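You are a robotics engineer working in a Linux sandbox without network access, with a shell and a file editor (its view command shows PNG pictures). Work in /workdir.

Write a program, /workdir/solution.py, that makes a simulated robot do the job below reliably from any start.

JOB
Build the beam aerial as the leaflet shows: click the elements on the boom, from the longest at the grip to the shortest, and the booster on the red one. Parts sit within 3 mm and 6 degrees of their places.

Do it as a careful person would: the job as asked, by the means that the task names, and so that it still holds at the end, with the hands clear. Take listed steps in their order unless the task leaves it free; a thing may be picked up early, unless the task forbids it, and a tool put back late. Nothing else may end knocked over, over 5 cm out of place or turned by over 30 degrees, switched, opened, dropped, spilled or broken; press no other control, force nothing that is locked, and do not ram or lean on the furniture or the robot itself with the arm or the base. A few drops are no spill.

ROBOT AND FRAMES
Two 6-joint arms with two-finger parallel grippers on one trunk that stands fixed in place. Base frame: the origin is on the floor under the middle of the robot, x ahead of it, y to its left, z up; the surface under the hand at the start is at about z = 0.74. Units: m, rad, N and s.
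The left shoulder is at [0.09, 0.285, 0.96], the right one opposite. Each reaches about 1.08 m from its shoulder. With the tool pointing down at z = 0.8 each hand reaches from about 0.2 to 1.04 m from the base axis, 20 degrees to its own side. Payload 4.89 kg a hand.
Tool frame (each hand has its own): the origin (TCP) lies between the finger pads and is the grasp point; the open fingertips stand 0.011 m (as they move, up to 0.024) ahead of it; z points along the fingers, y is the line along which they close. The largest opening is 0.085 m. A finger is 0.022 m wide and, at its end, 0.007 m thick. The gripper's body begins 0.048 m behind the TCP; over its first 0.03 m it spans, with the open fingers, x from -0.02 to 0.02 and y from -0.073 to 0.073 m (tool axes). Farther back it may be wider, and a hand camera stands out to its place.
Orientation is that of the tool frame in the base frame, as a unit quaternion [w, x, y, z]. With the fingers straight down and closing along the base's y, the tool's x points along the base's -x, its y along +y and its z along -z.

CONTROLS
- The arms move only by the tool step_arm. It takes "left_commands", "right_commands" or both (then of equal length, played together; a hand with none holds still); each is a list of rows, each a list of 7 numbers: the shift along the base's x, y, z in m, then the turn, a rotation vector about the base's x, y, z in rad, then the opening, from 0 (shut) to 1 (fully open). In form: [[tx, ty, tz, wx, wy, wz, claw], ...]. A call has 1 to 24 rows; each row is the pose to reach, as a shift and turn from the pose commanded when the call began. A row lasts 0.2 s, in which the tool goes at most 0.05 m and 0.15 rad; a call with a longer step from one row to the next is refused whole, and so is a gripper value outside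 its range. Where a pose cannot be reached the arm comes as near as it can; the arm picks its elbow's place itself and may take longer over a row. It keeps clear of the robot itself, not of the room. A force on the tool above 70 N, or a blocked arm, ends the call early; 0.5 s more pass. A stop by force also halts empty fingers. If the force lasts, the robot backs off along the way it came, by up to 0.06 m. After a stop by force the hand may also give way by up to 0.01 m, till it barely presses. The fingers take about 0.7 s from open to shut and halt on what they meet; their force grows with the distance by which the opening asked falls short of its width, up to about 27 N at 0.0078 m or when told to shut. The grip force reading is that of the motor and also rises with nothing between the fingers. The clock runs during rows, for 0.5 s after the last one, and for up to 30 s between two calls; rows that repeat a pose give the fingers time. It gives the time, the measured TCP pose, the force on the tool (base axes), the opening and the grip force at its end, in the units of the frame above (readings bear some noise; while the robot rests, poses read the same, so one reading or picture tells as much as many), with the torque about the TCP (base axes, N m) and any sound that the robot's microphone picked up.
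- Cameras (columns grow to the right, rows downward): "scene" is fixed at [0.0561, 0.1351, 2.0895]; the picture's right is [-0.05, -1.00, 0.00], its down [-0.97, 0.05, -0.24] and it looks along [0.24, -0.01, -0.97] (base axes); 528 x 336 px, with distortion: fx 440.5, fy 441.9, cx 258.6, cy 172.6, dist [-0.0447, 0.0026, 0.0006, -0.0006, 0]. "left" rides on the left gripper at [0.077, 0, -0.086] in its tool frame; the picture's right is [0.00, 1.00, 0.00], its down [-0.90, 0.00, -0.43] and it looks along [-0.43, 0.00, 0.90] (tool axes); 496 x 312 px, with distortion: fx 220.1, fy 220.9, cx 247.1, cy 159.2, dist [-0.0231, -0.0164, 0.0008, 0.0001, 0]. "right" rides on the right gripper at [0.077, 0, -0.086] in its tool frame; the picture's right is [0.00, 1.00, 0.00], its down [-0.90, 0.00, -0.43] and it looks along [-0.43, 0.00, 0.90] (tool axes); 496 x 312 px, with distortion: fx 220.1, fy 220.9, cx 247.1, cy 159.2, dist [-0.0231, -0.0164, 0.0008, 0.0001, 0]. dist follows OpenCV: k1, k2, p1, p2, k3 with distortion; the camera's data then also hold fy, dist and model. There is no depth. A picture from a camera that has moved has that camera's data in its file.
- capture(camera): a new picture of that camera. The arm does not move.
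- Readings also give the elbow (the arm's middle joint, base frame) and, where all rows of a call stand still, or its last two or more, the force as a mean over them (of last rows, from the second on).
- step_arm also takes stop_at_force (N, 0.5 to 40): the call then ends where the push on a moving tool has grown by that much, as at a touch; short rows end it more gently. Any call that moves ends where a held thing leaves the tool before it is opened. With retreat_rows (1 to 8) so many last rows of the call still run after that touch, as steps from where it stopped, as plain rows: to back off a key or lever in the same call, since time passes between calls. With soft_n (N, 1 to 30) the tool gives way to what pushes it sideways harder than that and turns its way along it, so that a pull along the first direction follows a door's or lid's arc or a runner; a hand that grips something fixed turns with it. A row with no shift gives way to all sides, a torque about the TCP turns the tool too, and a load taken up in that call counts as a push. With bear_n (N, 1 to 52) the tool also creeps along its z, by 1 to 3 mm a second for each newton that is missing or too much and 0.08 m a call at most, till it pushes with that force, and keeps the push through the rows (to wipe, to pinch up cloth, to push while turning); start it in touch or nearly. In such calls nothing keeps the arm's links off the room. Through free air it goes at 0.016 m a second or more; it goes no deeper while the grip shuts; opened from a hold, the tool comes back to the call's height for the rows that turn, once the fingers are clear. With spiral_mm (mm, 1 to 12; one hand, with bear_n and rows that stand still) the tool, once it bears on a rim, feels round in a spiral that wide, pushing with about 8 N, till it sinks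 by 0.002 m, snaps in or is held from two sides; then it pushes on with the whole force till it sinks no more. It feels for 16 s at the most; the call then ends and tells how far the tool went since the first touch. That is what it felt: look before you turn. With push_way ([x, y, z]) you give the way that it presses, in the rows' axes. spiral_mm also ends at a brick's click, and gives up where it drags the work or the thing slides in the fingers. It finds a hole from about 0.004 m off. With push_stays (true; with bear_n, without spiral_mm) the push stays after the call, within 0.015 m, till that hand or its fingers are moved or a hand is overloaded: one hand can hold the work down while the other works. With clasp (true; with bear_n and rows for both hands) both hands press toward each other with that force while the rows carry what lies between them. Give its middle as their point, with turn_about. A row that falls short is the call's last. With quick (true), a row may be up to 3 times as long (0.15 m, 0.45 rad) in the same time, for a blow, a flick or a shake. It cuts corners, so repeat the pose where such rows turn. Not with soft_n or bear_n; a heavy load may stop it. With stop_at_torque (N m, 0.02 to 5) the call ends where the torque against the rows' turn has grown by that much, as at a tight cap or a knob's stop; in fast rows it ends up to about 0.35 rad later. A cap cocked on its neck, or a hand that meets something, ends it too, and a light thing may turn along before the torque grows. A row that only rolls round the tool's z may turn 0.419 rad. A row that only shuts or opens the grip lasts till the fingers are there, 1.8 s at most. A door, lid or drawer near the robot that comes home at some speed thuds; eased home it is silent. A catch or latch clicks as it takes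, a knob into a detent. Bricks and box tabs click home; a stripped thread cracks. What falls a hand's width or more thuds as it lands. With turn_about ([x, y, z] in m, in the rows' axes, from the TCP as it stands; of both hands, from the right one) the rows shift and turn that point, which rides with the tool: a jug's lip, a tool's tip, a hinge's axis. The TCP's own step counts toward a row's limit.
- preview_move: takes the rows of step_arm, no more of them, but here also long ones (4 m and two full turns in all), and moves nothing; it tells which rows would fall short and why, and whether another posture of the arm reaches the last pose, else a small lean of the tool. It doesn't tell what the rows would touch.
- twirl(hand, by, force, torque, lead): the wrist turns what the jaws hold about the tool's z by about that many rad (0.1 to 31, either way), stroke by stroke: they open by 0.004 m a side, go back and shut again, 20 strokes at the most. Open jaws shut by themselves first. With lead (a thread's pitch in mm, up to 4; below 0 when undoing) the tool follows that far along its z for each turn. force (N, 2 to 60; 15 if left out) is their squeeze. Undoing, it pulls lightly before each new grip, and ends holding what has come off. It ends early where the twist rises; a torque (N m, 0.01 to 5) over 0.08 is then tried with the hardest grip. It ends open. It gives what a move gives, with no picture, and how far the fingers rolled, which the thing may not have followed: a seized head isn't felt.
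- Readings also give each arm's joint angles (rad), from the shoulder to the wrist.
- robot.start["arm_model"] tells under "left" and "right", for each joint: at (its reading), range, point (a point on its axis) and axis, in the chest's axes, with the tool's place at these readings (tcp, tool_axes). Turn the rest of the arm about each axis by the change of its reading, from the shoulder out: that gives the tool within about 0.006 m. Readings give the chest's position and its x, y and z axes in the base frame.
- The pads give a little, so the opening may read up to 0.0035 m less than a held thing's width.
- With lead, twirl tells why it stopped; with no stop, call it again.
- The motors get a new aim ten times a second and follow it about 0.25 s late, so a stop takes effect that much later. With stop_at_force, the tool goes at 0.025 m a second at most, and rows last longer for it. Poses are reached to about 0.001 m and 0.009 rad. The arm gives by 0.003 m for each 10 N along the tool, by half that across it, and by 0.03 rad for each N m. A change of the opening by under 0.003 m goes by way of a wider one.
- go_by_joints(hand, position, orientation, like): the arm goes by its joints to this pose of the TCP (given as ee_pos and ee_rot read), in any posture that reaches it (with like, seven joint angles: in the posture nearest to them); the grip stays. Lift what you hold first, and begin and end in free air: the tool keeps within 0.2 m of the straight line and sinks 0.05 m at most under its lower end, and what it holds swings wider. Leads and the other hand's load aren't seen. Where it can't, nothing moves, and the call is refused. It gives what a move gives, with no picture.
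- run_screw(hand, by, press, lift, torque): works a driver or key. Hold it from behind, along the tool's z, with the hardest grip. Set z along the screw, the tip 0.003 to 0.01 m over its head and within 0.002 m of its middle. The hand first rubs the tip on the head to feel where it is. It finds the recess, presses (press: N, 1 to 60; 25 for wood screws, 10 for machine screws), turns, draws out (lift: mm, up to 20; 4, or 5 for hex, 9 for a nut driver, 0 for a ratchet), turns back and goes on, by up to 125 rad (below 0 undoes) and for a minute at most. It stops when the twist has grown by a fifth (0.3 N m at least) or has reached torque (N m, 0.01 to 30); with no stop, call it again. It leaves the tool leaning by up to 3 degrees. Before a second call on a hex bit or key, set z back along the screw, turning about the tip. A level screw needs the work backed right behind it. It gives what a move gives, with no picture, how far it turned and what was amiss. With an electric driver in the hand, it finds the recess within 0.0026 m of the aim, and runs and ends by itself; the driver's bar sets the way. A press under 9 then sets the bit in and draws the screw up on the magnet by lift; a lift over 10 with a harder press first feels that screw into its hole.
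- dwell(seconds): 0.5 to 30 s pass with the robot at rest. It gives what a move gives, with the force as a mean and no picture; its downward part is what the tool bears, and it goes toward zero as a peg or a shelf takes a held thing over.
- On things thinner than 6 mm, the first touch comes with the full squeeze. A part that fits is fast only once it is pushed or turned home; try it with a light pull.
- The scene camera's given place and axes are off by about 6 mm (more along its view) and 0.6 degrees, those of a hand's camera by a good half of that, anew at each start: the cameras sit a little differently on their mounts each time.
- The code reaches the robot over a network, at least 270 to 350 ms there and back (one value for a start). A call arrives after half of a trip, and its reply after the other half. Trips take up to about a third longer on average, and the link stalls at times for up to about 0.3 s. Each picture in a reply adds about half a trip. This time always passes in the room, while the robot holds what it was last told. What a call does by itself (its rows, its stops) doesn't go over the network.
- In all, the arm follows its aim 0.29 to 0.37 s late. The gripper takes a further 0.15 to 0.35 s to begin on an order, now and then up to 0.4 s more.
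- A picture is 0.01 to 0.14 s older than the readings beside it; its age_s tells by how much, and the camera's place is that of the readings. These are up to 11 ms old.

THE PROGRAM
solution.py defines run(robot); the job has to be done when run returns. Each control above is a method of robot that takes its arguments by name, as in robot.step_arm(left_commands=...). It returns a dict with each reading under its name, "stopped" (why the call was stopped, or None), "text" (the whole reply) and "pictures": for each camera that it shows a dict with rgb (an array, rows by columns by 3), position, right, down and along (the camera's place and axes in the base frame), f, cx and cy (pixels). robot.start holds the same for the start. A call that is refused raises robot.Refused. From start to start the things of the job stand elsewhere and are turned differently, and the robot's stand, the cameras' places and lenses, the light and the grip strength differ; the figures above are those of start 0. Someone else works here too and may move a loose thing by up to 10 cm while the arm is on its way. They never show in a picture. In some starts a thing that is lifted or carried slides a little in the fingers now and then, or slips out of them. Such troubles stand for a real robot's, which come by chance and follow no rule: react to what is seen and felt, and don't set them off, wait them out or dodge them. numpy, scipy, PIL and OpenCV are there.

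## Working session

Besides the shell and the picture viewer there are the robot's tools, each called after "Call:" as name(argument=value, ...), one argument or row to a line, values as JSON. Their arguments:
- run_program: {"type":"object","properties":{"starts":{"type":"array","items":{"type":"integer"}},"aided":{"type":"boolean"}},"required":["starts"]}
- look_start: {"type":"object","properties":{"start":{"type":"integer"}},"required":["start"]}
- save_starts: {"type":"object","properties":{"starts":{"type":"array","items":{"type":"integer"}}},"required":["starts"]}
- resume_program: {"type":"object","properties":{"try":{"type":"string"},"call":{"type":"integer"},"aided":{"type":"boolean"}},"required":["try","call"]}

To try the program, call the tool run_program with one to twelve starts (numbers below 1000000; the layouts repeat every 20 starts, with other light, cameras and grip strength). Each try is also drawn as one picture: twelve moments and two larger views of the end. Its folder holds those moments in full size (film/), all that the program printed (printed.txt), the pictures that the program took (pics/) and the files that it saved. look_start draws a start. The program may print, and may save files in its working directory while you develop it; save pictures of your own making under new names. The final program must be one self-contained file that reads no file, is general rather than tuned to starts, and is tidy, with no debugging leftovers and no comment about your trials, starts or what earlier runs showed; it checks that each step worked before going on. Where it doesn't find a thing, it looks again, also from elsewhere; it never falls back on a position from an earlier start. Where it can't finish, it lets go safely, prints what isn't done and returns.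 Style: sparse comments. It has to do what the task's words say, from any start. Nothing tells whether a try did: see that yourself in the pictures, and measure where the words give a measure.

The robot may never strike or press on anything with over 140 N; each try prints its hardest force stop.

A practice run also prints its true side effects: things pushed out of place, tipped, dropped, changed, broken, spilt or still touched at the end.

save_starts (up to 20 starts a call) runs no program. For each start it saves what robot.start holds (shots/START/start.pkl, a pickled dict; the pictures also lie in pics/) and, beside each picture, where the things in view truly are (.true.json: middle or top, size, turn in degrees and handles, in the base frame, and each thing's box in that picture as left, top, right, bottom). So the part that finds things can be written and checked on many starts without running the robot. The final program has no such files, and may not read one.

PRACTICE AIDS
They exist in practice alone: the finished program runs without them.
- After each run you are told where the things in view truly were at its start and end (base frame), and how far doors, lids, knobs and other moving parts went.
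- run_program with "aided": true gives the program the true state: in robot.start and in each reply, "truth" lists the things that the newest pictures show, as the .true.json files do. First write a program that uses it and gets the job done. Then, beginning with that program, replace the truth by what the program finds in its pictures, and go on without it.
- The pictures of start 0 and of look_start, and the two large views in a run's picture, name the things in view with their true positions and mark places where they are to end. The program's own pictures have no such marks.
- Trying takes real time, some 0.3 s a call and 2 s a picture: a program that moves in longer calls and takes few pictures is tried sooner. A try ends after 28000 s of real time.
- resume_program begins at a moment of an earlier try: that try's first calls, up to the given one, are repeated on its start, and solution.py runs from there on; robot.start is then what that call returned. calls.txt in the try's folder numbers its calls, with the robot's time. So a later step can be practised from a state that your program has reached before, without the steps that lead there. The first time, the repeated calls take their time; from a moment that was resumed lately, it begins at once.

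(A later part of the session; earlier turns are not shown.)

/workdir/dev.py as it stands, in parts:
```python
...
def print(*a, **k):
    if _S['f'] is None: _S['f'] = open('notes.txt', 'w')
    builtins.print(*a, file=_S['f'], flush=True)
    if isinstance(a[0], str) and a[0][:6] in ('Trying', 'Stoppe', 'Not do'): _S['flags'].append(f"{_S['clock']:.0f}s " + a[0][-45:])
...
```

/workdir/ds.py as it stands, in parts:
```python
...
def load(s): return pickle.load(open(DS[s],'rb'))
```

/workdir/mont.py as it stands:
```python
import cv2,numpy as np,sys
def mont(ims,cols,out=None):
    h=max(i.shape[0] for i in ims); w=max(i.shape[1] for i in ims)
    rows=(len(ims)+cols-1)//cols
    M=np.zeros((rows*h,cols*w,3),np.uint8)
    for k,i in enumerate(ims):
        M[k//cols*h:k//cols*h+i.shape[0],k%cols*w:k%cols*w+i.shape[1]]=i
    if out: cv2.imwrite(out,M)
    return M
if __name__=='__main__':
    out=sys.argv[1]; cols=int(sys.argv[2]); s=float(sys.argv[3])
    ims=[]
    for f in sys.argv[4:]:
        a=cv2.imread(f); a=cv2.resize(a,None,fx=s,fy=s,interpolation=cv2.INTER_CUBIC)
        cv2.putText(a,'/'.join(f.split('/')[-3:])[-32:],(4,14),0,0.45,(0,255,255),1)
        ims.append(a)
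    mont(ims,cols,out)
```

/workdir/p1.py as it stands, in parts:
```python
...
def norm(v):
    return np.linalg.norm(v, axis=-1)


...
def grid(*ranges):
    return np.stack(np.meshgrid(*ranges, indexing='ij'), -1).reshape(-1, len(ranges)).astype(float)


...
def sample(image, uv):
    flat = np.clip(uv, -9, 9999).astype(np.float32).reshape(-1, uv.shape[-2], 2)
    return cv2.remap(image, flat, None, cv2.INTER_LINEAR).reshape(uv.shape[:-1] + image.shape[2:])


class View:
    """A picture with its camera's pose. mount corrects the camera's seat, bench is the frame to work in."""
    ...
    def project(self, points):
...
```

Call:
run_program(
  starts=[60,41,42,67,49,71,52,53,55,56,58,59],
  aided=true,
)

```text
start 60: the program ran to its end; ended at 1066 s after 733 calls; force stops 0; side effects: none; picture: runs/016_start60/film.png
truly, at the start (base frame, m): black element middle [0.38, 0.058, 0.764], turned -90.0 degrees; red element middle [0.33, 0.249, 0.755], turned -180.0 degrees; orange element middle [0.314, -0.062, 0.753], turned -53.0 degrees; yellow element middle [0.404, 0.325, 0.753], turned 134.0 degrees; green element middle [0.321, 0.077, 0.753], turned -115.0 degrees; blue element middle [0.332, 0.039, 0.754], turned -35.0 degrees; white element middle [0.471, 0.194, 0.753], turned 162.0 degrees; signal booster middle [0.443, -0.138, 0.757], turned 58.0 degrees; leaflet middle [0.705, 0.237, 0.873], turned -82.0 degrees; aerial boom middle [0.54, 0.113, 0.771], turned -90.0 degrees; green plug middle [0.504, -0.3, 0.746], turned -90.0 degrees
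truly, at the end (base frame, m): black element middle [0.539, 0.235, 0.782], turned -90.0 degrees; red element middle [0.54, 0.185, 0.784], turned 90.0 degrees; orange element middle [0.54, 0.133, 0.782], turned -90.0 degrees; yellow element middle [0.54, 0.081, 0.782], turned 90.0 degrees; green element middle [0.54, 0.029, 0.782], turned 90.0 degrees; blue element middle [0.54, -0.023, 0.782], turned 90.0 degrees; white element middle [0.54, -0.075, 0.782], turned 90.0 degrees; signal booster middle [0.54, 0.185, 0.807], turned 90.0 degrees; leaflet middle [0.705, 0.237, 0.873], turned -82.0 degrees; aerial boom middle [0.54, 0.113, 0.771], turned -90.0 degrees; black plug middle [0.502, -0.464, 0.746], turned -90.0 degrees; black plug middle [0.502, -0.412, 0.746], turned -90.0 degrees; green plug middle [0.504, -0.352, 0.746], turned -90.0 degrees; black lead middle [0.38, -0.438, 0.743]; green plug middle [0.504, -0.3, 0.746], turned -90.0 degrees; green lead middle [0.38, -0.326, 0.743]
real 1815 seated 8 clicks 8 | 163s aside red 4; 249s ing again: no way was found for the red part.; 249s put away red 1; 282s seat red 8; 282s aside red 3; 581s aside green 10; 581s aside green 8; 581s aside green 9; 581s aside green 8; 581s aside green 8; 761s aside blue 3; 817s inspect blue ERR [ 0. -1. -1.] 4; 843s gripped blue ERR [ 0. -0. -1.] 4; 853s over seat blue ERR [-0.  1. -0.] -4

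start 41: the program ran to its end; ended at 707 s after 453 calls; force stops 0; side effects: none; picture: runs/016_start41/film.png
truly, at the start (base frame, m): black element middle [0.38, 0.058, 0.764], turned -90.0 degrees; red element middle [0.38, 0.214, 0.766], turned -90.0 degrees; orange element middle [0.331, -0.028, 0.753], turned -165.0 degrees; yellow element middle [0.456, 0.305, 0.753], turned 28.0 degrees; green element middle [0.455, 0.098, 0.753], turned -90.0 degrees; blue element middle [0.453, 0.02, 0.753], turned 83.0 degrees; white element middle [0.315, 0.134, 0.753], turned 116.0 degrees; signal booster middle [0.361, -0.125, 0.763], turned -166.0 degrees; green plug middle [0.504, -0.3, 0.746], turned -90.0 degrees; leaflet middle [0.785, 0.05, 0.873], turned -97.0 degrees; aerial boom middle [0.54, 0.113, 0.771], turned -90.0 degrees; green plug middle [0.504, -0.352, 0.746], turned -90.0 degrees; green lead middle [0.38, -0.326, 0.743]; black plug middle [0.502, -0.412, 0.746], turned -90.0 degrees
truly, at the end (base frame, m): black element middle [0.54, 0.235, 0.782], turned -90.0 degrees; red element middle [0.54, 0.185, 0.784], turned -90.0 degrees; orange element middle [0.54, 0.133, 0.782], turned -90.0 degrees; yellow element middle [0.54, 0.081, 0.782], turned 90.0 degrees; green element middle [0.54, 0.029, 0.782], turned -90.0 degrees; blue element middle [0.54, -0.023, 0.782], turned 90.0 degrees; white element middle [0.54, -0.075, 0.782], turned 90.0 degrees; signal booster middle [0.54, 0.185, 0.807], turned 90.0 degrees; aerial boom middle [0.54, 0.113, 0.771], turned -90.0 degrees; leaflet middle [0.785, 0.05, 0.873], turned -97.0 degrees; black plug middle [0.502, -0.464, 0.746], turned -90.0 degrees; black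 plug middle [0.502, -0.412, 0.746], turned -90.0 degrees; green plug middle [0.504, -0.352, 0.746], turned -90.0 degrees; black lead middle [0.38, -0.438, 0.743]; green plug middle [0.504, -0.3, 0.746], turned -90.0 degrees; green lead middle [0.38, -0.326, 0.743]
real 1270 seated 8 clicks 8 | 604s inspect booster ERR [ 0.  0. -1.] 5

start 42: the program ran to its end; ended at 495 s after 318 calls; force stops 0; side effects: none; picture: runs/016_start42/film.png
truly, at the start (base frame, m): black element middle [0.43, 0.108, 0.764], turned -90.0 degrees; red element middle [0.43, 0.264, 0.766], turned -90.0 degrees; orange element middle [0.43, 0.004, 0.764], turned -90.0 degrees; yellow element middle [0.434, 0.385, 0.749], turned 67.0 degrees; green element middle [0.43, 0.16, 0.764], turned -90.0 degrees; blue element middle [0.523, 0.021, 0.753], turned -14.0 degrees; white element middle [0.516, 0.22, 0.753], turned 4.0 degrees; signal booster middle [0.339, -0.069, 0.757], turned -146.0 degrees; aerial boom middle [0.59, 0.163, 0.771], turned -90.0 degrees; green plug middle [0.554, -0.25, 0.746], turned -90.0 degrees; leaflet middle [0.844, 0.222, 0.873], turned -88.0 degrees; green plug middle [0.554, -0.302, 0.746], turned -90.0 degrees; green lead middle [0.43, -0.276, 0.743]
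truly, at the end (base frame, m): black element middle [0.59, 0.285, 0.782], turned -90.0 degrees; red element middle [0.59, 0.235, 0.784], turned -90.0 degrees; orange element middle [0.59, 0.183, 0.782], turned -90.0 degrees; yellow element middle [0.434, 0.385, 0.749], turned 67.0 degrees; green element middle [0.43, 0.16, 0.764], turned -90.0 degrees; blue element middle [0.523, 0.021, 0.753], turned -14.0 degrees; white element middle [0.516, 0.22, 0.753], turned 4.0 degrees; signal booster middle [0.339, -0.069, 0.757], turned -146.0 degrees; aerial boom middle [0.59, 0.163, 0.771], turned -90.0 degrees; black plug middle [0.552, -0.414, 0.746], turned -90.0 degrees; black plug middle [0.552, -0.362, 0.746], turned -90.0 degrees; black lead middle [0.43, -0.388, 0.743]; green plug middle [0.554, -0.302, 0.746], turned -90.0 degrees; green lead middle [0.43, -0.276, 0.743]; green plug middle [0.554, -0.25, 0.746], turned -90.0 degrees; leaflet middle [0.844, 0.222, 0.873], turned -88.0 degrees
real 958 seated 3 clicks 3 | 334s ; the commanded pose is now the measured one.; 352s ; the commanded pose is now the measured one.; 368s ; the commanded pose is now the measured one.; 386s ; the commanded pose is now the measured one.; 404s ; the commanded pose is now the measured one.; 421s ; the commanded pose is now the measured one.; 439s ; the commanded pose is now the measured one.; 457s ; the commanded pose is now the measured one.; 475s ; the commanded pose is now the measured one.; 492s ; the commanded pose is now the measured one.; 492s Stopped: the yellow part couldn't be fitted.; 495s ot done: yellow, green, blue, white, booster.

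start 67: the program crashed; ended at 472 s after 326 calls; force stops 0; side effects: yagi green is still touched; picture: runs/016_start67/film.png
truly, at the start (base frame, m): black element middle [0.269, 0.027, 0.753], turned 14.0 degrees; red element middle [0.33, 0.214, 0.766], turned -90.0 degrees; orange element middle [0.27, -0.121, 0.753], turned 4.0 degrees; yellow element middle [0.269, 0.286, 0.753], turned 116.0 degrees; green element middle [0.39, 0.104, 0.753], turned -25.0 degrees; blue element middle [0.399, -0.025, 0.753], turned -94.0 degrees; white element middle [0.243, 0.153, 0.753], turned 102.0 degrees; signal booster middle [0.37, -0.161, 0.757], turned -147.0 degrees; leaflet middle [0.725, 0.099, 0.873], turned -104.0 degrees; green plug middle [0.454, -0.3, 0.746], turned -90.0 degrees; green plug middle [0.454, -0.352, 0.746], turned -90.0 degrees; aerial boom middle [0.49, 0.113, 0.771], turned -90.0 degrees; black plug middle [0.452, -0.412, 0.746], turned -90.0 degrees
truly, at the end (base frame, m): black element middle [0.49, 0.236, 0.782], turned 90.0 degrees; red element middle [0.49, 0.186, 0.784], turned -90.0 degrees; orange element middle [0.49, 0.134, 0.782], turned 90.0 degrees; yellow element middle [0.49, 0.082, 0.782], turned 90.0 degrees; green element middle [0.399, 0.283, 0.782], turned 49.0 degrees; blue element middle [0.399, -0.025, 0.753], turned -94.0 degrees; white element middle [0.243, 0.153, 0.753], turned 102.0 degrees; signal booster middle [0.37, -0.161, 0.757], turned -147.0 degrees; aerial boom middle [0.49, 0.114, 0.771], turned -90.0 degrees; leaflet middle [0.725, 0.099, 0.873], turned -104.0 degrees; black plug middle [0.452, -0.464, 0.746], turned -90.0 degrees; black plug middle [0.452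, -0.412, 0.746], turned -90.0 degrees; wiring chart middle [0.779, -0.49, 0.903], turned -90.0 degrees; green plug middle [0.454, -0.352, 0.746], turned -90.0 degrees; green plug middle [0.454, -0.3, 0.746], turned -90.0 degrees; black lead middle [0.33, -0.438, 0.743]
: {self.arm.reply["stopped"]}')
<run_path>.Setback: the arm was held up on its way: stopped in row 16 (left hand): the arm was blocked (forearm on something outside); the commanded pose is now the measured one

During handling of the above exception, another exception occurred:

Traceback (most recent call last):
  File "solution.py", line 1210, in run
    job.build()
    ~~~~~~~~~^^
  File "solution.py", line 1196, in build
    self.mount_part(self.missing()[0])
    ~~~~~~~~~~~~~~~^^^^^^^^^^^^^^^^^^^
  File "solution.py", line 1187, in mount_part
    self.put_away()
    ~~~~~~~~~~~~~^^
  File "solution.py", line 1080, in put_away
    if self.lay_down(plan.target):
       ~~~~~~~~~~~~~^^^^^^^^^^^^^
  File "solution.py", line 1068, in lay_down
    if not self.carry(target):
           ~~~~~~~~~~^^^^^^^^
  File "solution.py", line 1058, in carry
    arrived = self.travel(shifted(place, 30 * Z), place)
  File "solution.py", line 858, in travel
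    self.follow(path)
    ~~~~~~~~~~~^^^^^^
  File "solution.py", line 852, in follow
    raise Setback(f'the arm was held up on its way: {self.arm.reply["stopped"]}')
<run_path>.Setback: the arm was held up on its way: stopped in row 2 (left hand): the arm was blocked (forearm on something outside); the commanded pose is now the measured one

During handling of the above exception, another exception occurred:

Traceback (most recent call last):
  File "solution.py", line 1268, in run
    try: _run(_Spy(robot))
         ~~~~^^^^^^^^^^^^^
  File "solution.py", line 1214, in run
    job.put_away()
    ~~~~~~~~~~~~^^
  File "solution.py", line 1080, in put_away
    if self.lay_down(plan.target):
       ~~~~~~~~~~~~~^^^^^^^^^^^^^
  File "solution.py", line 1068, in lay_down
    if not self.carry(target):
           ~~~~~~~~~~^^^^^^^^
  File "solution.py", line 1058, in carry
    arrived = self.travel(shifted(place, 30 * Z), place)
  File "solution.py", line 858, in travel
    self.follow(path)
    ~~~~~~~~~~~^^^^^^
  File "solution.py", line 852, in follow
    raise Setback(f'the arm was held up on its way: {self.arm.reply["stopped"]}')
<run_path>.Setback: the arm was held up on its way: stopped in row 2 (left hand): the arm was blocked (forearm on something outside); the commanded pose is now the measured one

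start 49: the program ran to its end; ended at 720 s after 470 calls; force stops 0; side effects: none; picture: runs/016_start49/film.png
truly, at the start (base frame, m): black element middle [0.38, 0.158, 0.764], turned -90.0 degrees; red element middle [0.334, 0.317, 0.755], turned 91.0 degrees; orange element middle [0.456, 0.057, 0.753], turned 73.0 degrees; yellow element middle [0.319, 0.414, 0.753], turned 33.0 degrees; green element middle [0.38, 0.21, 0.764], turned -90.0 degrees; blue element middle [0.292, 0.091, 0.753], turned -66.0 degrees; white element middle [0.324, 0.258, 0.753], turned 104.0 degrees; signal booster middle [0.408, -0.007, 0.763], turned 18.0 degrees; aerial boom middle [0.54, 0.213, 0.771], turned -90.0 degrees; leaflet middle [0.718, 0.304, 0.873], turned -85.0 degrees; green plug middle [0.504, -0.2, 0.746], turned -90.0 degrees; green plug middle [0.504, -0.252, 0.746], turned -90.0 degrees; green lead middle [0.38, -0.226, 0.743]
truly, at the end (base frame, m): black element middle [0.54, 0.335, 0.782], turned -90.0 degrees; red element middle [0.54, 0.285, 0.784], turned 90.0 degrees; orange element middle [0.54, 0.233, 0.782], turned 90.0 degrees; yellow element middle [0.54, 0.181, 0.782], turned 91.0 degrees; green element middle [0.54, 0.129, 0.782], turned -90.0 degrees; blue element middle [0.54, 0.077, 0.782], turned -90.0 degrees; white element middle [0.54, 0.025, 0.782], turned 90.0 degrees; signal booster middle [0.54, 0.285, 0.807], turned 90.0 degrees; aerial boom middle [0.54, 0.213, 0.771], turned -90.0 degrees; leaflet middle [0.718, 0.304, 0.873], turned -85.0 degrees; black plug middle [0.502, -0.364, 0.746], turned -90.0 degrees; black plug middle [0.502, -0.312, 0.746], turned -90.0 degrees; black lead middle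 [0.38, -0.338, 0.743]; wiring chart middle [0.829, -0.39, 0.903], turned -90.0 degrees; green plug middle [0.504, -0.252, 0.746], turned -90.0 degrees
real 1304 seated 8 clicks 8 |

start 71: the program ran to its end; ended at 766 s after 482 calls; force stops 0; side effects: none; picture: runs/016_start71/film.png
truly, at the start (base frame, m): black element middle [0.43, 0.058, 0.764], turned -90.0 degrees; red element middle [0.43, 0.214, 0.766], turned -90.0 degrees; orange element middle [0.43, -0.046, 0.764], turned -90.0 degrees; yellow element middle [0.386, 0.306, 0.753], turned 144.0 degrees; green element middle [0.473, 0.091, 0.755], turned 147.0 degrees; blue element middle [0.478, -0.005, 0.753], turned -89.0 degrees; white element middle [0.364, 0.175, 0.753], turned 90.0 degrees; signal booster middle [0.496, -0.109, 0.757], turned 170.0 degrees; green plug middle [0.554, -0.3, 0.746], turned -90.0 degrees; green plug middle [0.554, -0.352, 0.746], turned -90.0 degrees; aerial boom middle [0.59, 0.113, 0.771], turned -90.0 degrees; green lead middle [0.43, -0.326, 0.743]; black plug middle [0.552, -0.412, 0.746], turned -90.0 degrees; leaflet middle [0.794, 0.212, 0.873], turned -103.0 degrees; black lead middle [0.43, -0.438, 0.743]; black plug middle [0.552, -0.464, 0.746], turned -90.0 degrees
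truly, at the end (base frame, m): black element middle [0.59, 0.235, 0.782], turned -90.0 degrees; red element middle [0.59, 0.185, 0.784], turned -90.0 degrees; orange element middle [0.59, 0.133, 0.782], turned -90.0 degrees; yellow element middle [0.59, 0.081, 0.782], turned -90.0 degrees; green element middle [0.59, 0.029, 0.782], turned 91.0 degrees; blue element middle [0.59, -0.023, 0.782], turned -90.0 degrees; white element middle [0.59, -0.075, 0.782], turned 90.0 degrees; signal booster middle [0.59, 0.185, 0.807], turned 90.0 degrees; aerial boom middle [0.59, 0.113, 0.771], turned -90.0 degrees; leaflet middle [0.794, 0.212, 0.873], turned -103.0 degrees; black plug middle [0.552, -0.464, 0.746], turned -90.0 degrees; black plug middle [0.552, -0.412, 0.746], turned -90.0 degrees; black lead middle [0.43, -0.438, 0.743]; green plug middle [0.554, -0.352, 0.746], turned -90.0 degrees; green lead middle [0.43, -0.326, 0.743]; green plug middle [0.554, -0.3, 0.746], turned -90.0 degrees
real 1371 seated 8 clicks 8 | 307s aside yellow 3; 443s seat green 6

start 52: the program ran to its end; ended at 1026 s after 664 calls; force stops 0; side effects: none; picture: runs/016_start52/film.png
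truly, at the start (base frame, m): black element middle [0.38, 0.058, 0.764], turned -90.0 degrees; red element middle [0.446, 0.264, 0.752], turned -133.0 degrees; orange element middle [0.3, -0.008, 0.753], turned 49.0 degrees; yellow element middle [0.302, 0.31, 0.753], turned 30.0 degrees; green element middle [0.311, 0.103, 0.753], turned -91.0 degrees; blue element middle [0.427, 0.022, 0.752], turned -18.0 degrees; white element middle [0.38, 0.162, 0.764], turned -90.0 degrees; signal booster middle [0.381, -0.146, 0.757], turned 119.0 degrees; aerial boom middle [0.54, 0.113, 0.771], turned -90.0 degrees; leaflet middle [0.76, 0.113, 0.873], turned -86.0 degrees; green plug middle [0.504, -0.3, 0.746], turned -90.0 degrees; green plug middle [0.504, -0.352, 0.746], turned -90.0 degrees; green lead middle [0.38, -0.326, 0.743]
truly, at the end (base frame, m): black element middle [0.54, 0.235, 0.782], turned -90.0 degrees; red element middle [0.54, 0.185, 0.784], turned 90.0 degrees; orange element middle [0.54, 0.133, 0.782], turned 90.0 degrees; yellow element middle [0.54, 0.081, 0.782], turned 90.0 degrees; green element middle [0.54, 0.029, 0.782], turned -90.0 degrees; blue element middle [0.54, -0.023, 0.782], turned -90.0 degrees; white element middle [0.54, -0.075, 0.782], turned -90.0 degrees; signal booster middle [0.54, 0.185, 0.807], turned 90.0 degrees; aerial boom middle [0.54, 0.113, 0.771], turned -90.0 degrees; leaflet middle [0.76, 0.113, 0.873], turned -86.0 degrees; black plug middle [0.502, -0.464, 0.746], turned -90.0 degrees; black plug middle [0.502, -0.412, 0.746], turned -90.0 degrees; green plug middle [0.504, -0.352, 0.746], turned -90.0 degrees; black lead middle [0.38, -0.438, 0.743]; green plug middle [0.504, -0.3, 0.746], turned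 -90.0 degrees; green lead middle [0.38, -0.326, 0.743]
real 1688 seated 8 clicks 8 | 500s aside blue 3; 596s over seat blue ERR [-1. -4.  0.] -10; 614s again: the blue part didn't go into its seat.; 614s put away blue 2; 642s seat blue 8; 669s in: the blue part slipped out of the fingers.; 700s aside blue 5; 760s seat blue 7; 873s over seat white ERR [-1.  0.  4.] -2

start 53: the program ran to its end; ended at 699 s after 463 calls; force stops 0; side effects: none; picture: runs/016_start53/film.png
truly, at the start (base frame, m): black element middle [0.415, 0.077, 0.753], turned 3.0 degrees; red element middle [0.33, 0.214, 0.766], turned -90.0 degrees; orange element middle [0.33, -0.046, 0.764], turned -90.0 degrees; yellow element middle [0.299, 0.347, 0.753], turned 110.0 degrees; green element middle [0.265, 0.122, 0.753], turned -98.0 degrees; blue element middle [0.33, 0.006, 0.764], turned -90.0 degrees; white element middle [0.33, 0.162, 0.764], turned -90.0 degrees; signal booster middle [0.428, -0.072, 0.757], turned 119.0 degrees; leaflet middle [0.714, 0.185, 0.873], turned -86.0 degrees; aerial boom middle [0.49, 0.113, 0.771], turned -90.0 degrees; green plug middle [0.454, -0.3, 0.746], turned -90.0 degrees; green plug middle [0.454, -0.352, 0.746], turned -90.0 degrees
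truly, at the end (base frame, m): black element middle [0.49, 0.235, 0.782], turned 90.0 degrees; red element middle [0.49, 0.185, 0.784], turned -90.0 degrees; orange element middle [0.49, 0.133, 0.782], turned -90.0 degrees; yellow element middle [0.49, 0.081, 0.782], turned 90.0 degrees; green element middle [0.49, 0.029, 0.782], turned -90.0 degrees; blue element middle [0.49, -0.023, 0.782], turned -90.0 degrees; white element middle [0.49, -0.075, 0.782], turned -90.0 degrees; signal booster middle [0.49, 0.185, 0.807], turned 90.0 degrees; aerial boom middle [0.49, 0.113, 0.771], turned -90.0 degrees; leaflet middle [0.714, 0.185, 0.873], turned -86.0 degrees; black plug middle [0.452, -0.464, 0.746], turned -90.0 degrees; black plug middle [0.452, -0.412, 0.746], turned -90.0 degrees; wiring chart middle [0.779, -0.49, 0.903], turned -90.0 degrees; green plug middle [0.454, -0.352, 0.746], turned -90.0 degrees; green plug middle [0.454, -0.3, 0.746], turned -90.0 degrees; black lead middle [0.33, -0.438, 0.743]
real 1306 seated 8 clicks 8 |

start 55: the program ran to its end; ended at 790 s after 500 calls; force stops 0; side effects: none; picture: runs/016_start55/film.png
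truly, at the start (base frame, m): black element middle [0.48, 0.158, 0.764], turned -90.0 degrees; red element middle [0.421, 0.297, 0.755], turned 86.0 degrees; orange element middle [0.419, 0.028, 0.753], turned 9.0 degrees; yellow element middle [0.534, 0.428, 0.753], turned -115.0 degrees; green element middle [0.431, 0.224, 0.754], turned -18.0 degrees; blue element middle [0.48, 0.106, 0.764], turned -90.0 degrees; white element middle [0.58, 0.238, 0.753], turned -161.0 degrees; signal booster middle [0.485, -0.045, 0.757], turned -106.0 degrees; green plug middle [0.604, -0.2, 0.746], turned -90.0 degrees; leaflet middle [0.82, 0.325, 0.873], turned -84.0 degrees; green lead middle [0.48, -0.226, 0.743]; green plug middle [0.604, -0.252, 0.746], turned -90.0 degrees; aerial boom middle [0.64, 0.213, 0.771], turned -90.0 degrees; black plug middle [0.602, -0.312, 0.746], turned -90.0 degrees
truly, at the end (base frame, m): black element middle [0.64, 0.335, 0.782], turned -90.0 degrees; red element middle [0.64, 0.285, 0.784], turned 90.0 degrees; orange element middle [0.64, 0.233, 0.782], turned 90.0 degrees; yellow element middle [0.64, 0.181, 0.782], turned -90.0 degrees; green element middle [0.64, 0.129, 0.782], turned 90.0 degrees; blue element middle [0.64, 0.077, 0.782], turned -90.0 degrees; white element middle [0.64, 0.025, 0.782], turned -90.0 degrees; signal booster middle [0.64, 0.285, 0.807], turned -90.0 degrees; aerial boom middle [0.64, 0.213, 0.771], turned -90.0 degrees; leaflet middle [0.82, 0.325, 0.873], turned -84.0 degrees; black lead middle [0.48, -0.338, 0.743]; black plug middle [0.602, -0.364, 0.746], turned -90.0 degrees; black plug middle [0.602, -0.312, 0.746], turned -90.0 degrees; green plug middle [0.604, -0.252, 0.746], turned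 -90.0 degrees; green lead middle [0.48, -0.226, 0.743]
real 1417 seated 8 clicks 8 | 407s aside green 3; 426s gripped green ERR [-0.  0.  1.] 4

start 56: the program ran to its end; ended at 689 s after 457 calls; force stops 0; side effects: none; picture: runs/016_start56/film.png
truly, at the start (base frame, m): black element middle [0.38, 0.058, 0.764], turned -90.0 degrees; red element middle [0.38, 0.214, 0.766], turned -90.0 degrees; orange element middle [0.38, -0.046, 0.764], turned -90.0 degrees; yellow element middle [0.426, 0.286, 0.753], turned -60.0 degrees; green element middle [0.284, 0.073, 0.753], turned -176.0 degrees; blue element middle [0.38, 0.006, 0.764], turned -90.0 degrees; white element middle [0.404, 0.144, 0.759], turned -13.0 degrees; signal booster middle [0.348, -0.154, 0.757], turned 69.0 degrees; leaflet middle [0.702, 0.201, 0.873], turned -93.0 degrees; aerial boom middle [0.54, 0.113, 0.771], turned -90.0 degrees; green plug middle [0.504, -0.3, 0.746], turned -90.0 degrees; green plug middle [0.504, -0.352, 0.746], turned -90.0 degrees; green lead middle [0.38, -0.326, 0.743]; black plug middle [0.502, -0.412, 0.746], turned -90.0 degrees
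truly, at the end (base frame, m): black element middle [0.54, 0.235, 0.782], turned -90.0 degrees; red element middle [0.54, 0.185, 0.784], turned -90.0 degrees; orange element middle [0.54, 0.133, 0.782], turned -90.0 degrees; yellow element middle [0.54, 0.081, 0.782], turned -90.0 degrees; green element middle [0.54, 0.029, 0.782], turned -90.0 degrees; blue element middle [0.54, -0.023, 0.782], turned -90.0 degrees; white element middle [0.54, -0.075, 0.782], turned 90.0 degrees; signal booster middle [0.54, 0.185, 0.807], turned 90.0 degrees; aerial boom middle [0.54, 0.113, 0.771], turned -90.0 degrees; leaflet middle [0.702, 0.201, 0.873], turned -93.0 degrees; black plug middle [0.502, -0.464, 0.746], turned -90.0 degrees; black plug middle [0.502, -0.412, 0.746], turned -90.0 degrees; green plug middle [0.504, -0.352, 0.746], turned -90.0 degrees; black lead middle [0.38, -0.438, 0.743]; green plug middle [0.504, -0.3, 0.746], turned -90.0 degrees; green lead middle [0.38, -0.326, 0.743]
real 1257 seated 8 clicks 8 |

start 58: the program ran to its end; ended at 797 s after 511 calls; force stops 0; side effects: none; picture: runs/016_start58/film.png
truly, at the start (base frame, m): black element middle [0.48, 0.108, 0.764], turned -90.0 degrees; red element middle [0.551, 0.269, 0.752], turned 21.0 degrees; orange element middle [0.559, -0.02, 0.753], turned 108.0 degrees; yellow element middle [0.49, 0.379, 0.753], turned -176.0 degrees; green element middle [0.48, 0.16, 0.764], turned -90.0 degrees; blue element middle [0.546, 0.068, 0.753], turned -96.0 degrees; white element middle [0.421, 0.238, 0.749], turned 70.0 degrees; signal booster middle [0.467, -0.096, 0.755], turned 26.0 degrees; aerial boom middle [0.64, 0.163, 0.771], turned -90.0 degrees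; leaflet middle [0.84, 0.227, 0.873], turned -78.0 degrees; green lead middle [0.48, -0.276, 0.743]; green plug middle [0.604, -0.25, 0.746], turned -90.0 degrees
truly, at the end (base frame, m): black element middle [0.64, 0.285, 0.782], turned -90.0 degrees; red element middle [0.64, 0.235, 0.784], turned 90.0 degrees; orange element middle [0.64, 0.183, 0.782], turned 90.0 degrees; yellow element middle [0.64, 0.131, 0.782], turned 90.0 degrees; green element middle [0.64, 0.079, 0.782], turned -90.0 degrees; blue element middle [0.64, 0.027, 0.782], turned -90.0 degrees; white element middle [0.64, -0.025, 0.782], turned 89.0 degrees; signal booster middle [0.547, -0.05, 0.756], turned 137.0 degrees; aerial boom middle [0.64, 0.163, 0.771], turned -90.0 degrees; leaflet middle [0.84, 0.227, 0.873], turned -78.0 degrees; green plug middle [0.604, -0.25, 0.746], turned -90.0 degrees; green lead middle [0.48, -0.276, 0.743]; black lead middle [0.48, -0.388, 0.743]; black plug middle [0.602, -0.414, 0.746], turned -90.0 degrees; black plug middle [0.602, -0.362, 0.746], turned -90.0 degrees; green plug middle [0.604, -0.302, 0.746], turned -90.0 degrees
real 1431 seated 7 clicks 7 | 156s seat red 6; 192s over seat red ERR [-0. 13. -1.] -4; 208s  again: the red part didn't go into its seat.; 208s put away red 1; 520s over seat green ERR [-2.  1. -2.] 0; 628s aside white 3; 790s ; the commanded pose is now the measured one.; 790s put away booster 0; 794s  the booster part slipped out of the fingers.; 797s Not done: booster.

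start 59: the program ran to its end; ended at 483 s after 326 calls; force stops 0; side effects: none; picture: runs/016_start59/film.png
truly, at the start (base frame, m): black element middle [0.48, 0.108, 0.764], turned -90.0 degrees; red element middle [0.48, 0.264, 0.766], turned -90.0 degrees; orange element middle [0.506, 0.017, 0.759], turned 176.0 degrees; yellow element middle [0.497, 0.375, 0.749], turned 73.0 degrees; green element middle [0.555, 0.16, 0.749], turned 153.0 degrees; blue element middle [0.382, 0.004, 0.753], turned 2.0 degrees; white element middle [0.398, 0.215, 0.753], turned 68.0 degrees; signal booster middle [0.46, -0.096, 0.757], turned -45.0 degrees; aerial boom middle [0.64, 0.163, 0.771], turned -90.0 degrees; leaflet middle [0.82, 0.23, 0.873], turned -96.0 degrees; green plug middle [0.604, -0.25, 0.746], turned -90.0 degrees; green lead middle [0.48, -0.276, 0.743]; green plug middle [0.604, -0.302, 0.746], turned -90.0 degrees
truly, at the end (base frame, m): black element middle [0.64, 0.285, 0.782], turned -90.0 degrees; red element middle [0.64, 0.235, 0.784], turned -90.0 degrees; orange element middle [0.64, 0.183, 0.782], turned -90.0 degrees; yellow element middle [0.497, 0.375, 0.749], turned 73.0 degrees; green element middle [0.555, 0.16, 0.749], turned 153.0 degrees; blue element middle [0.382, 0.004, 0.753], turned 2.0 degrees; white element middle [0.398, 0.215, 0.753], turned 68.0 degrees; signal booster middle [0.46, -0.096, 0.757], turned -45.0 degrees; aerial boom middle [0.64, 0.163, 0.771], turned -90.0 degrees; leaflet middle [0.82, 0.23, 0.873], turned -96.0 degrees; black lead middle [0.48, -0.388, 0.743]; black plug middle [0.602, -0.414, 0.746], turned -90.0 degrees; black plug middle [0.602, -0.362,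 0.746], turned -90.0 degrees; green plug middle [0.604, -0.302, 0.746], turned -90.0 degrees; green lead middle [0.48, -0.276, 0.743]; green plug middle [0.604, -0.25, 0.746], turned -90.0 degrees
real 919 seated 3 clicks 3 | 190s over seat red ERR [0. 0. 6.] -2; 260s over seat orange ERR [0. 1. 2.] -2; 309s ; the commanded pose is now the measured one.; 330s ; the commanded pose is now the measured one.; 349s ; the commanded pose is now the measured one.; 368s ; the commanded pose is now the measured one.; 385s ; the commanded pose is now the measured one.; 404s ; the commanded pose is now the measured one.; 425s ; the commanded pose is now the measured one.; 444s ; the commanded pose is now the measured one.; 461s ; the commanded pose is now the measured one.; 480s ; the commanded pose is now the measured one.; 480s Stopped: the yellow part couldn't be fitted.; 482s ot done: yellow, green, blue, white, booster.
```

```bash
cd /workdir; for s in 42 59; do grep -B6 -m1 "blocked" runs/016_start$s/notes.txt | cut -c1-220; echo; done; grep -B8 -m1 "blocked" runs/016_start67/notes.txt | cut -c1-200;echo; grep -B5 -A4 -m1 "blocked" runs/016_start58/notes.txt | cut -c1-200; ls runs/016_start42/film runs/016_start58/film | tr '\n' ' '
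```

```text
[279s p35] over seat [ 1. 21. 68.] [90  0  0] ERR [ 0.5  0.4 -1.2] 0
    . step_arm ['heard: snap'] None
[298s p35] touched 0.17 1 [-1.1 -0.6  2.8]
[316s p38] on seat orange 122 [ 0. 20. 39.] [90  0 -1] ERR [ 0.5  0.4 -1.1] 1
[327s p41] inspect yellow 124 [0.68 0.63 0.45] [-157.  220.    8.] [58  0 89] ERR [ 0.7 -0.  -0.9] -1
[327s p41] seat yellow cost 5.0 w 25.8 12.0 lean 44 45 to [  0. -32.  38.] [90  0  0] out [ 0.  0. 40.]
    . step_arm [] stopped in row 17 (left hand): the arm was blocked (forearm on something outside); the commanded pose is now the measured one

[260s p35] over seat [-1. 19. 67.] [-90   0   0] ERR [0.4 0.8 2.4] -2
    . step_arm ['heard: snap'] stopped in row 13 (left hand): the force on the tool changed by as much as was asked; the commanded pose now lies on the row's line, as far along as the tool got
[272s p35] touched 3.38 1 [-0.2 -1.3  2.3]
[290s p38] on seat orange 115 [-0. 20. 39.] [-90   0   0] ERR [-0.5 -0.1 -0.9] 0
[302s p41] inspect yellow 93 [0.59 0.59 0.38] [-144.  210.    9.] [74  0 90] ERR [-0.3 -0.4 -0.3] 0
[302s p41] seat yellow cost 5.1 w 25.8 12.0 lean 45 45 to [  0. -32.  38.] [90  0  0] out [ 0.  0. 40.]
    . step_arm [] stopped in row 17 (left hand): the arm was blocked (forearm on something outside); the commanded pose is now the measured one

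[412s p50] inspect green 81 [0.42 0.49 0.56] [-100.   -8.   16.] [ 155    0 -178] ERR [0.5 0.4 0.3] -2
[412s p50] aside green cost 5.4 w 25.8 12.0 lean 40 52 to [-85. 180.   9.] [30  0 90] out [ 0.  0. 40.]
    . preview_move ['(row 15: joint 6 at its end (1 is at the shoulder); short by 0.002 m and 1.309 rad; no cle'] None
[412s p50] aside green cost 7.0 w 25.8 12.0 lean 32 60 to [-85. 180.   9.] [30  0 90] out [ 0.  0. 40.]
    . preview_move ['(row 15: joint 6 at its end (1 is at the shoulder); short by 0.003 m and 1.309 rad; no cle'] None
[412s p50] aside green cost 4.8 w 25.8 12.0 lean 40 52 to [-85. 220.   9.] [-120    0   90] out [ 0.  0. 40.]
[431s p51] hover 0.47
[449s p52] gripped 25.8 25.8 [-100.   -8.   16.] [ 155    1 -178] ERR [-0.4  0.6  0.4] -2
    . step_arm [] stopped in row 16 (left hand): the arm was blocked (forearm on something outside); the commanded pose is now the measured one

runs/016_start42/film: 00_0s.png 01_22s.png 02_71s.png 03_95s.png 04_120s.png 05_146s.png 06_184s.png 07_216s.png 08_271s.png 09_337s.png 10_398s.png 11_495s.png  runs/016_start58/film: 00_0s.png 01_22s.png 02_88s.png 03_114s.png 04_149s.png 05_187s.png 06_261s.png 07_326s.png 08_406s.png 09_504s.png 10_695s.png 11_797s.png 
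```

```bash
cd /workdir && python3 - <<'E'
import cv2,glob
from mont import mont
ims=[]
for r,i in (('42',-3),('59',-3),('67',-1),('58',-2)):
    f=sorted(glob.glob(f'runs/016_start{r}/film/*'))[i];a=cv2.imread(f);print(f,a.shape);a=cv2.resize(a,(600,a.shape[0]*600//a.shape[1]));ims.append(a)
mont(ims,2,'v/a.png')
E
```

```text
runs/016_start42/film/09_337s.png (400, 640, 3)
runs/016_start59/film/09_333s.png (400, 640, 3)
runs/016_start67/film/11_472s.png (400, 640, 3)
runs/016_start58/film/10_695s.png (400, 640, 3)
```

View /workdir/v/a.png

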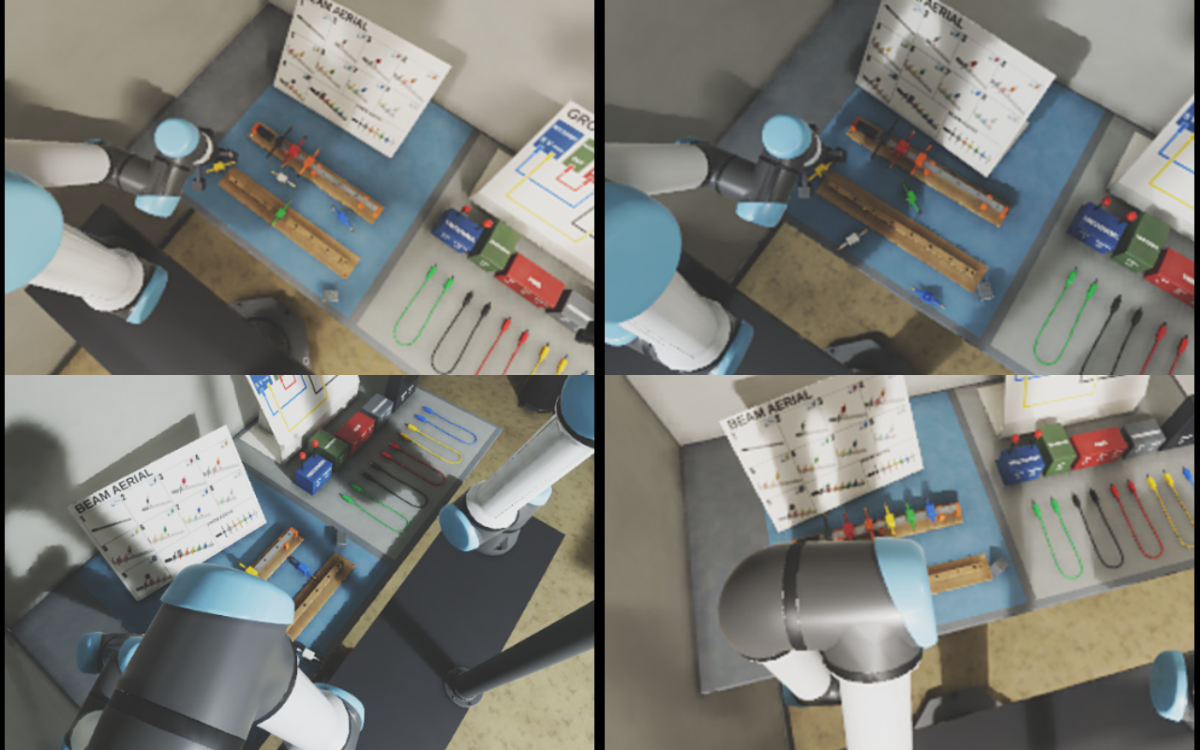

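```bash
cd /workdir && python3 -c "
import pickle,numpy as np
s=pickle.load(open('shots/0/start.pkl','rb'));m=s['arm_model']['left']
for k,v in m.items(): print(k,v)
print(s['left_joint angles'],s['left_elbow'],s['left_ee_pos'])"; grep -n -A1 -B3 -m1 "^790\|commanded pose is now" runs/016_start58/notes.txt | cut -c1-250; grep "stopped in" runs/016_start58/notes.txt | grep -v "as much as" | cut -c1-250; awk '$2>325 && $2<340' runs/016_start42/calls.txt;  awk '$2>300 && $2<312' runs/016_start59/calls.txt
```

```text
at [-0.21572, 0.00017, 0.0, 1.66016, 1.66033, 1.5708, -0.21572]
range [[-2.96706, 2.96706], [-1.65806, 1.95477], [0.0, 0.0], [0.03491, 2.86234], [-1.15192, 4.76475], [-2.96706, 2.96706], [-3.05433, 3.05433]]
point [[0.06, 0.42, 0.0], [0.0896, 0.2852, 0.0], [0.0896, 0.2852, 0.0], [0.0616, 0.4132, 0.425], [0.443, 0.4968, 0.3899], [0.4702, 0.3727, 0.3899], [0.5678, 0.3941, 0.2899]]
axis [[0.0, 0.0, -1.0], [-0.2141, 0.9768, 0.0], [0.0, 0.0, 0.0], [-0.2141, 0.9768, 0.0], [0.2141, -0.9768, 0.0], [0.9768, 0.2141, -0.0001], [0.0, 0.0, 1.0]]
slides [False, False, False, False, False, False, False]
tcp [0.5678, 0.3941, 0.1479]
tool_axes [[-1.0, 0.0, 0.0], [0.0, 1.0, 0.0], [0.0, 0.0, -1.0]]
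[-0.216, 0.0, 0.0, 1.66, 1.66, 1.571, -0.216] [0.0646, 0.4141, 1.3805] [0.5678, 0.3941, 1.1079]
82-[759s p88] seat booster cost 0.7 w 27.6 12.0 lean 24 0 to [ 0. 72. 58.] [90  0  0] out [ 0.  0. 40.]
83-[765s p89] hover 0.53
84-[783s p90] gripped 28.4 27.6 [-175. -257.    8.] [27 24 -1] ERR [-0.1  0.1 -0. ] -2
85:    . step_arm [] stopped in row 8 (left hand): the held thing left the tool; the commanded pose is now the measured one
86-Trying again: the arm was held up on its way: stopped in row 8 (left hand): the held thing left the tool; the commanded pose is now the measured one.
    . step_arm [] stopped in row 8 (left hand): the held thing left the tool; the commanded pose is now the measured one
Trying again: the arm was held up on its way: stopped in row 8 (left hand): the held thing left the tool; the commanded pose is now the measured one.
205 327.3 s step_arm
206 327.7 s capture
207 329.3 s preview_move
208 329.7 s preview_move
209 333.8 s step_arm
210 334.5 s preview_move
211 337.2 s step_arm
212 337.6 s capture
213 338.1 s preview_move
181 301.9 s step_arm
182 302.2 s capture
183 303.9 s preview_move
184 304.3 s preview_move
185 308.6 s step_arm
186 309.1 s preview_move
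187 311.8 s step_arm
```

```bash
cd /workdir && python3 mont.py v/a.png 2 1.15 shots/0/pics/*scene.png shots/0/pics/*left.png shots/3/pics/*scene.png shots/3/pics/*left.png
```

```text
(no output)
```

View /workdir/v/a.png

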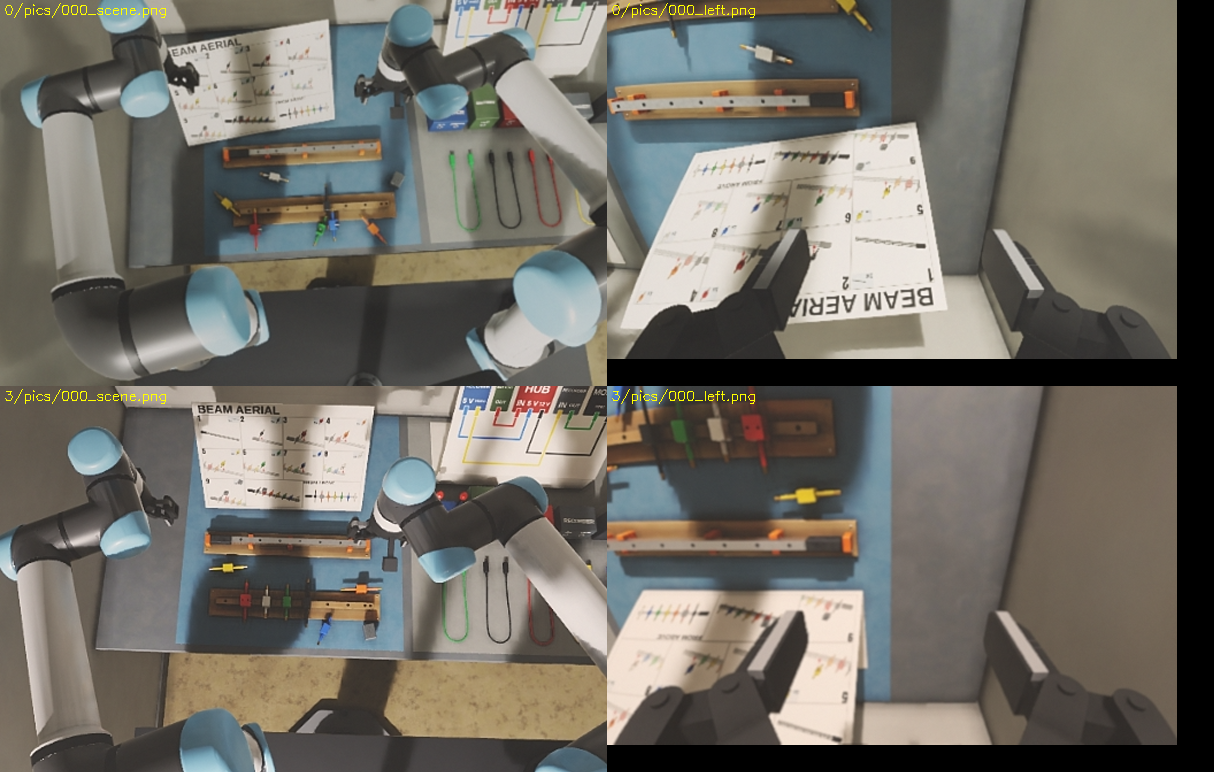

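```bash
cd /workdir && python3 - <<'E'
from lv import *
import json
# ortho strips of the start's left picture at table height, in the boom's frame
rows=[]
for s in range(0,20,1):
    st=pickle.load(open(f'shots/{s}/start.pkl','rb'));T=json.load(open(f'shots/{s}/pics/000_scene.true.json'))
    T=T['things'] if isinstance(T,dict) and 'things' in T else T
    b=[t for t in T if t['name']=='aerial boom']
    if not b: continue
    b=np.array(b[0]['centre'])*1000;bench=(AXES,np.array([b[0],b[1],740]))
    v=View(st['pictures']['left'],np.zeros(6),bench)
    ys=np.arange(200,620,1.);xs=np.arange(-60,60,4.)
    a=sample(v.rgb,v.project(grid(xs,ys,[0]).reshape(len(xs),len(ys),3)))
    p=a.mean(0);d=norm(p[2:]-p[:-2]);k=np.argmax(d[150:-60])+151
    rows.append(a[:,:,::-1]);print(s,b[:2],'edge y',ys[k],'tcp y',round(st['left_ee_pos'][1]*1000-b[1]),'elbow y',round(st['left_elbow'][1]*1000-b[1]),end=' | ')
cv2.imwrite('v/a.png',cv2.resize(np.vstack(rows),None,fx=2,fy=1))
E
```

```text
0 [540. 113.] edge y 485.0 tcp y 281 elbow y 301 | 1 [540. 113.] edge y 479.0 tcp y 251 elbow y 291 | 2 [590. 163.] edge y 472.0 tcp y 246 elbow y 251 | 3 [640. 213.] edge y 484.0 tcp y 281 elbow y 210 | 4 [490. 113.] edge y 480.0 tcp y 289 elbow y 317 | 5 [640. 163.] edge y 374.0 tcp y 213 elbow y 233 | 6 [490. 113.] edge y 480.0 tcp y 259 elbow y 262 | 7 [490. 113.] edge y 484.0 tcp y 238 elbow y 308 | 8 [590. 113.] edge y 479.0 tcp y 222 elbow y 283 | 9 [540. 213.] edge y 484.0 tcp y 222 elbow y 159 | 10 [540. 113.] edge y 483.0 tcp y 236 elbow y 303 | 11 [590. 113.] edge y 481.0 tcp y 241 elbow y 298 | 12 [540. 113.] edge y 480.0 tcp y 251 elbow y 290 | 13 [490. 113.] edge y 474.0 tcp y 255 elbow y 266 | 14 [540. 113.] edge y 480.0 tcp y 225 elbow y 299 | 15 [640. 213.] edge y 485.0 tcp y 350 elbow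 y 202 | 16 [540. 113.] edge y 475.0 tcp y 218 elbow y 290 | 17 [540. 113.] edge y 477.0 tcp y 295 elbow y 292 | 18 [640. 163.] edge y 488.0 tcp y 240 elbow y 263 | 19 [640. 163.] edge y 480.0 tcp y 249 elbow y 228 | [ WARN:0@2.818] global loadsave.cpp:1063 imwrite_ Unsupported depth image for selected encoder is fallbacked to CV_8U.
```

Call:
resume_program(
  try="016_start59",
  call=1,
  aided=false,
)

```text
start 59: the program ran to its end; ended at 481 s after 317 calls; force stops 0; side effects: pressed on wallx+ with the arm or base; picture: runs/017_start59/film.png
truly, at the start (base frame, m): black element middle [0.48, 0.108, 0.764], turned -90.0 degrees; red element middle [0.48, 0.264, 0.766], turned -90.0 degrees; orange element middle [0.506, 0.017, 0.759], turned 176.0 degrees; yellow element middle [0.497, 0.375, 0.749], turned 73.0 degrees; green element middle [0.555, 0.16, 0.749], turned 153.0 degrees; blue element middle [0.382, 0.004, 0.753], turned 2.0 degrees; white element middle [0.398, 0.215, 0.753], turned 68.0 degrees; signal booster middle [0.46, -0.096, 0.757], turned -45.0 degrees; aerial boom middle [0.64, 0.163, 0.771], turned -90.0 degrees; leaflet middle [0.82, 0.23, 0.873], turned -96.0 degrees; green plug middle [0.604, -0.25, 0.746], turned -90.0 degrees; green lead middle [0.48, -0.276, 0.743]; green plug middle [0.604, -0.302, 0.746], turned -90.0 degrees
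truly, at the end (base frame, m): black element middle [0.639, 0.285, 0.782], turned -90.0 degrees; red element middle [0.64, 0.235, 0.784], turned -90.0 degrees; orange element middle [0.64, 0.183, 0.782], turned -90.0 degrees; yellow element middle [0.497, 0.375, 0.749], turned 73.0 degrees; green element middle [0.555, 0.16, 0.749], turned 153.0 degrees; blue element middle [0.382, 0.004, 0.753], turned 2.0 degrees; white element middle [0.398, 0.215, 0.753], turned 68.0 degrees; signal booster middle [0.46, -0.096, 0.757], turned -45.0 degrees; aerial boom middle [0.64, 0.163, 0.771], turned -90.0 degrees; leaflet middle [0.82, 0.23, 0.873], turned -96.0 degrees; black lead middle [0.48, -0.388, 0.743]; black plug middle [0.602, -0.414, 0.746], turned -90.0 degrees; black plug middle [0.602, -0.362, 0.746], turned -90.0 degrees; green plug middle [0.604, -0.302, 0.746], turned -90.0 degrees; green lead middle [0.48, -0.276, 0.743]; green plug middle [0.604, -0.25, 0.746], turned -90.0 degrees
real 556 seated 3 clicks 3 | 318s ; the commanded pose is now the measured one.; 335s ; the commanded pose is now the measured one.; 353s ; the commanded pose is now the measured one.; 371s ; the commanded pose is now the measured one.; 389s ; the commanded pose is now the measured one.; 407s ; the commanded pose is now the measured one.; 424s ; the commanded pose is now the measured one.; 443s ; the commanded pose is now the measured one.; 459s ; the commanded pose is now the measured one.; 479s ; the commanded pose is now the measured one.; 479s Stopped: the yellow part couldn't be fitted.; 481s ot done: yellow, green, blue, white, booster.
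```

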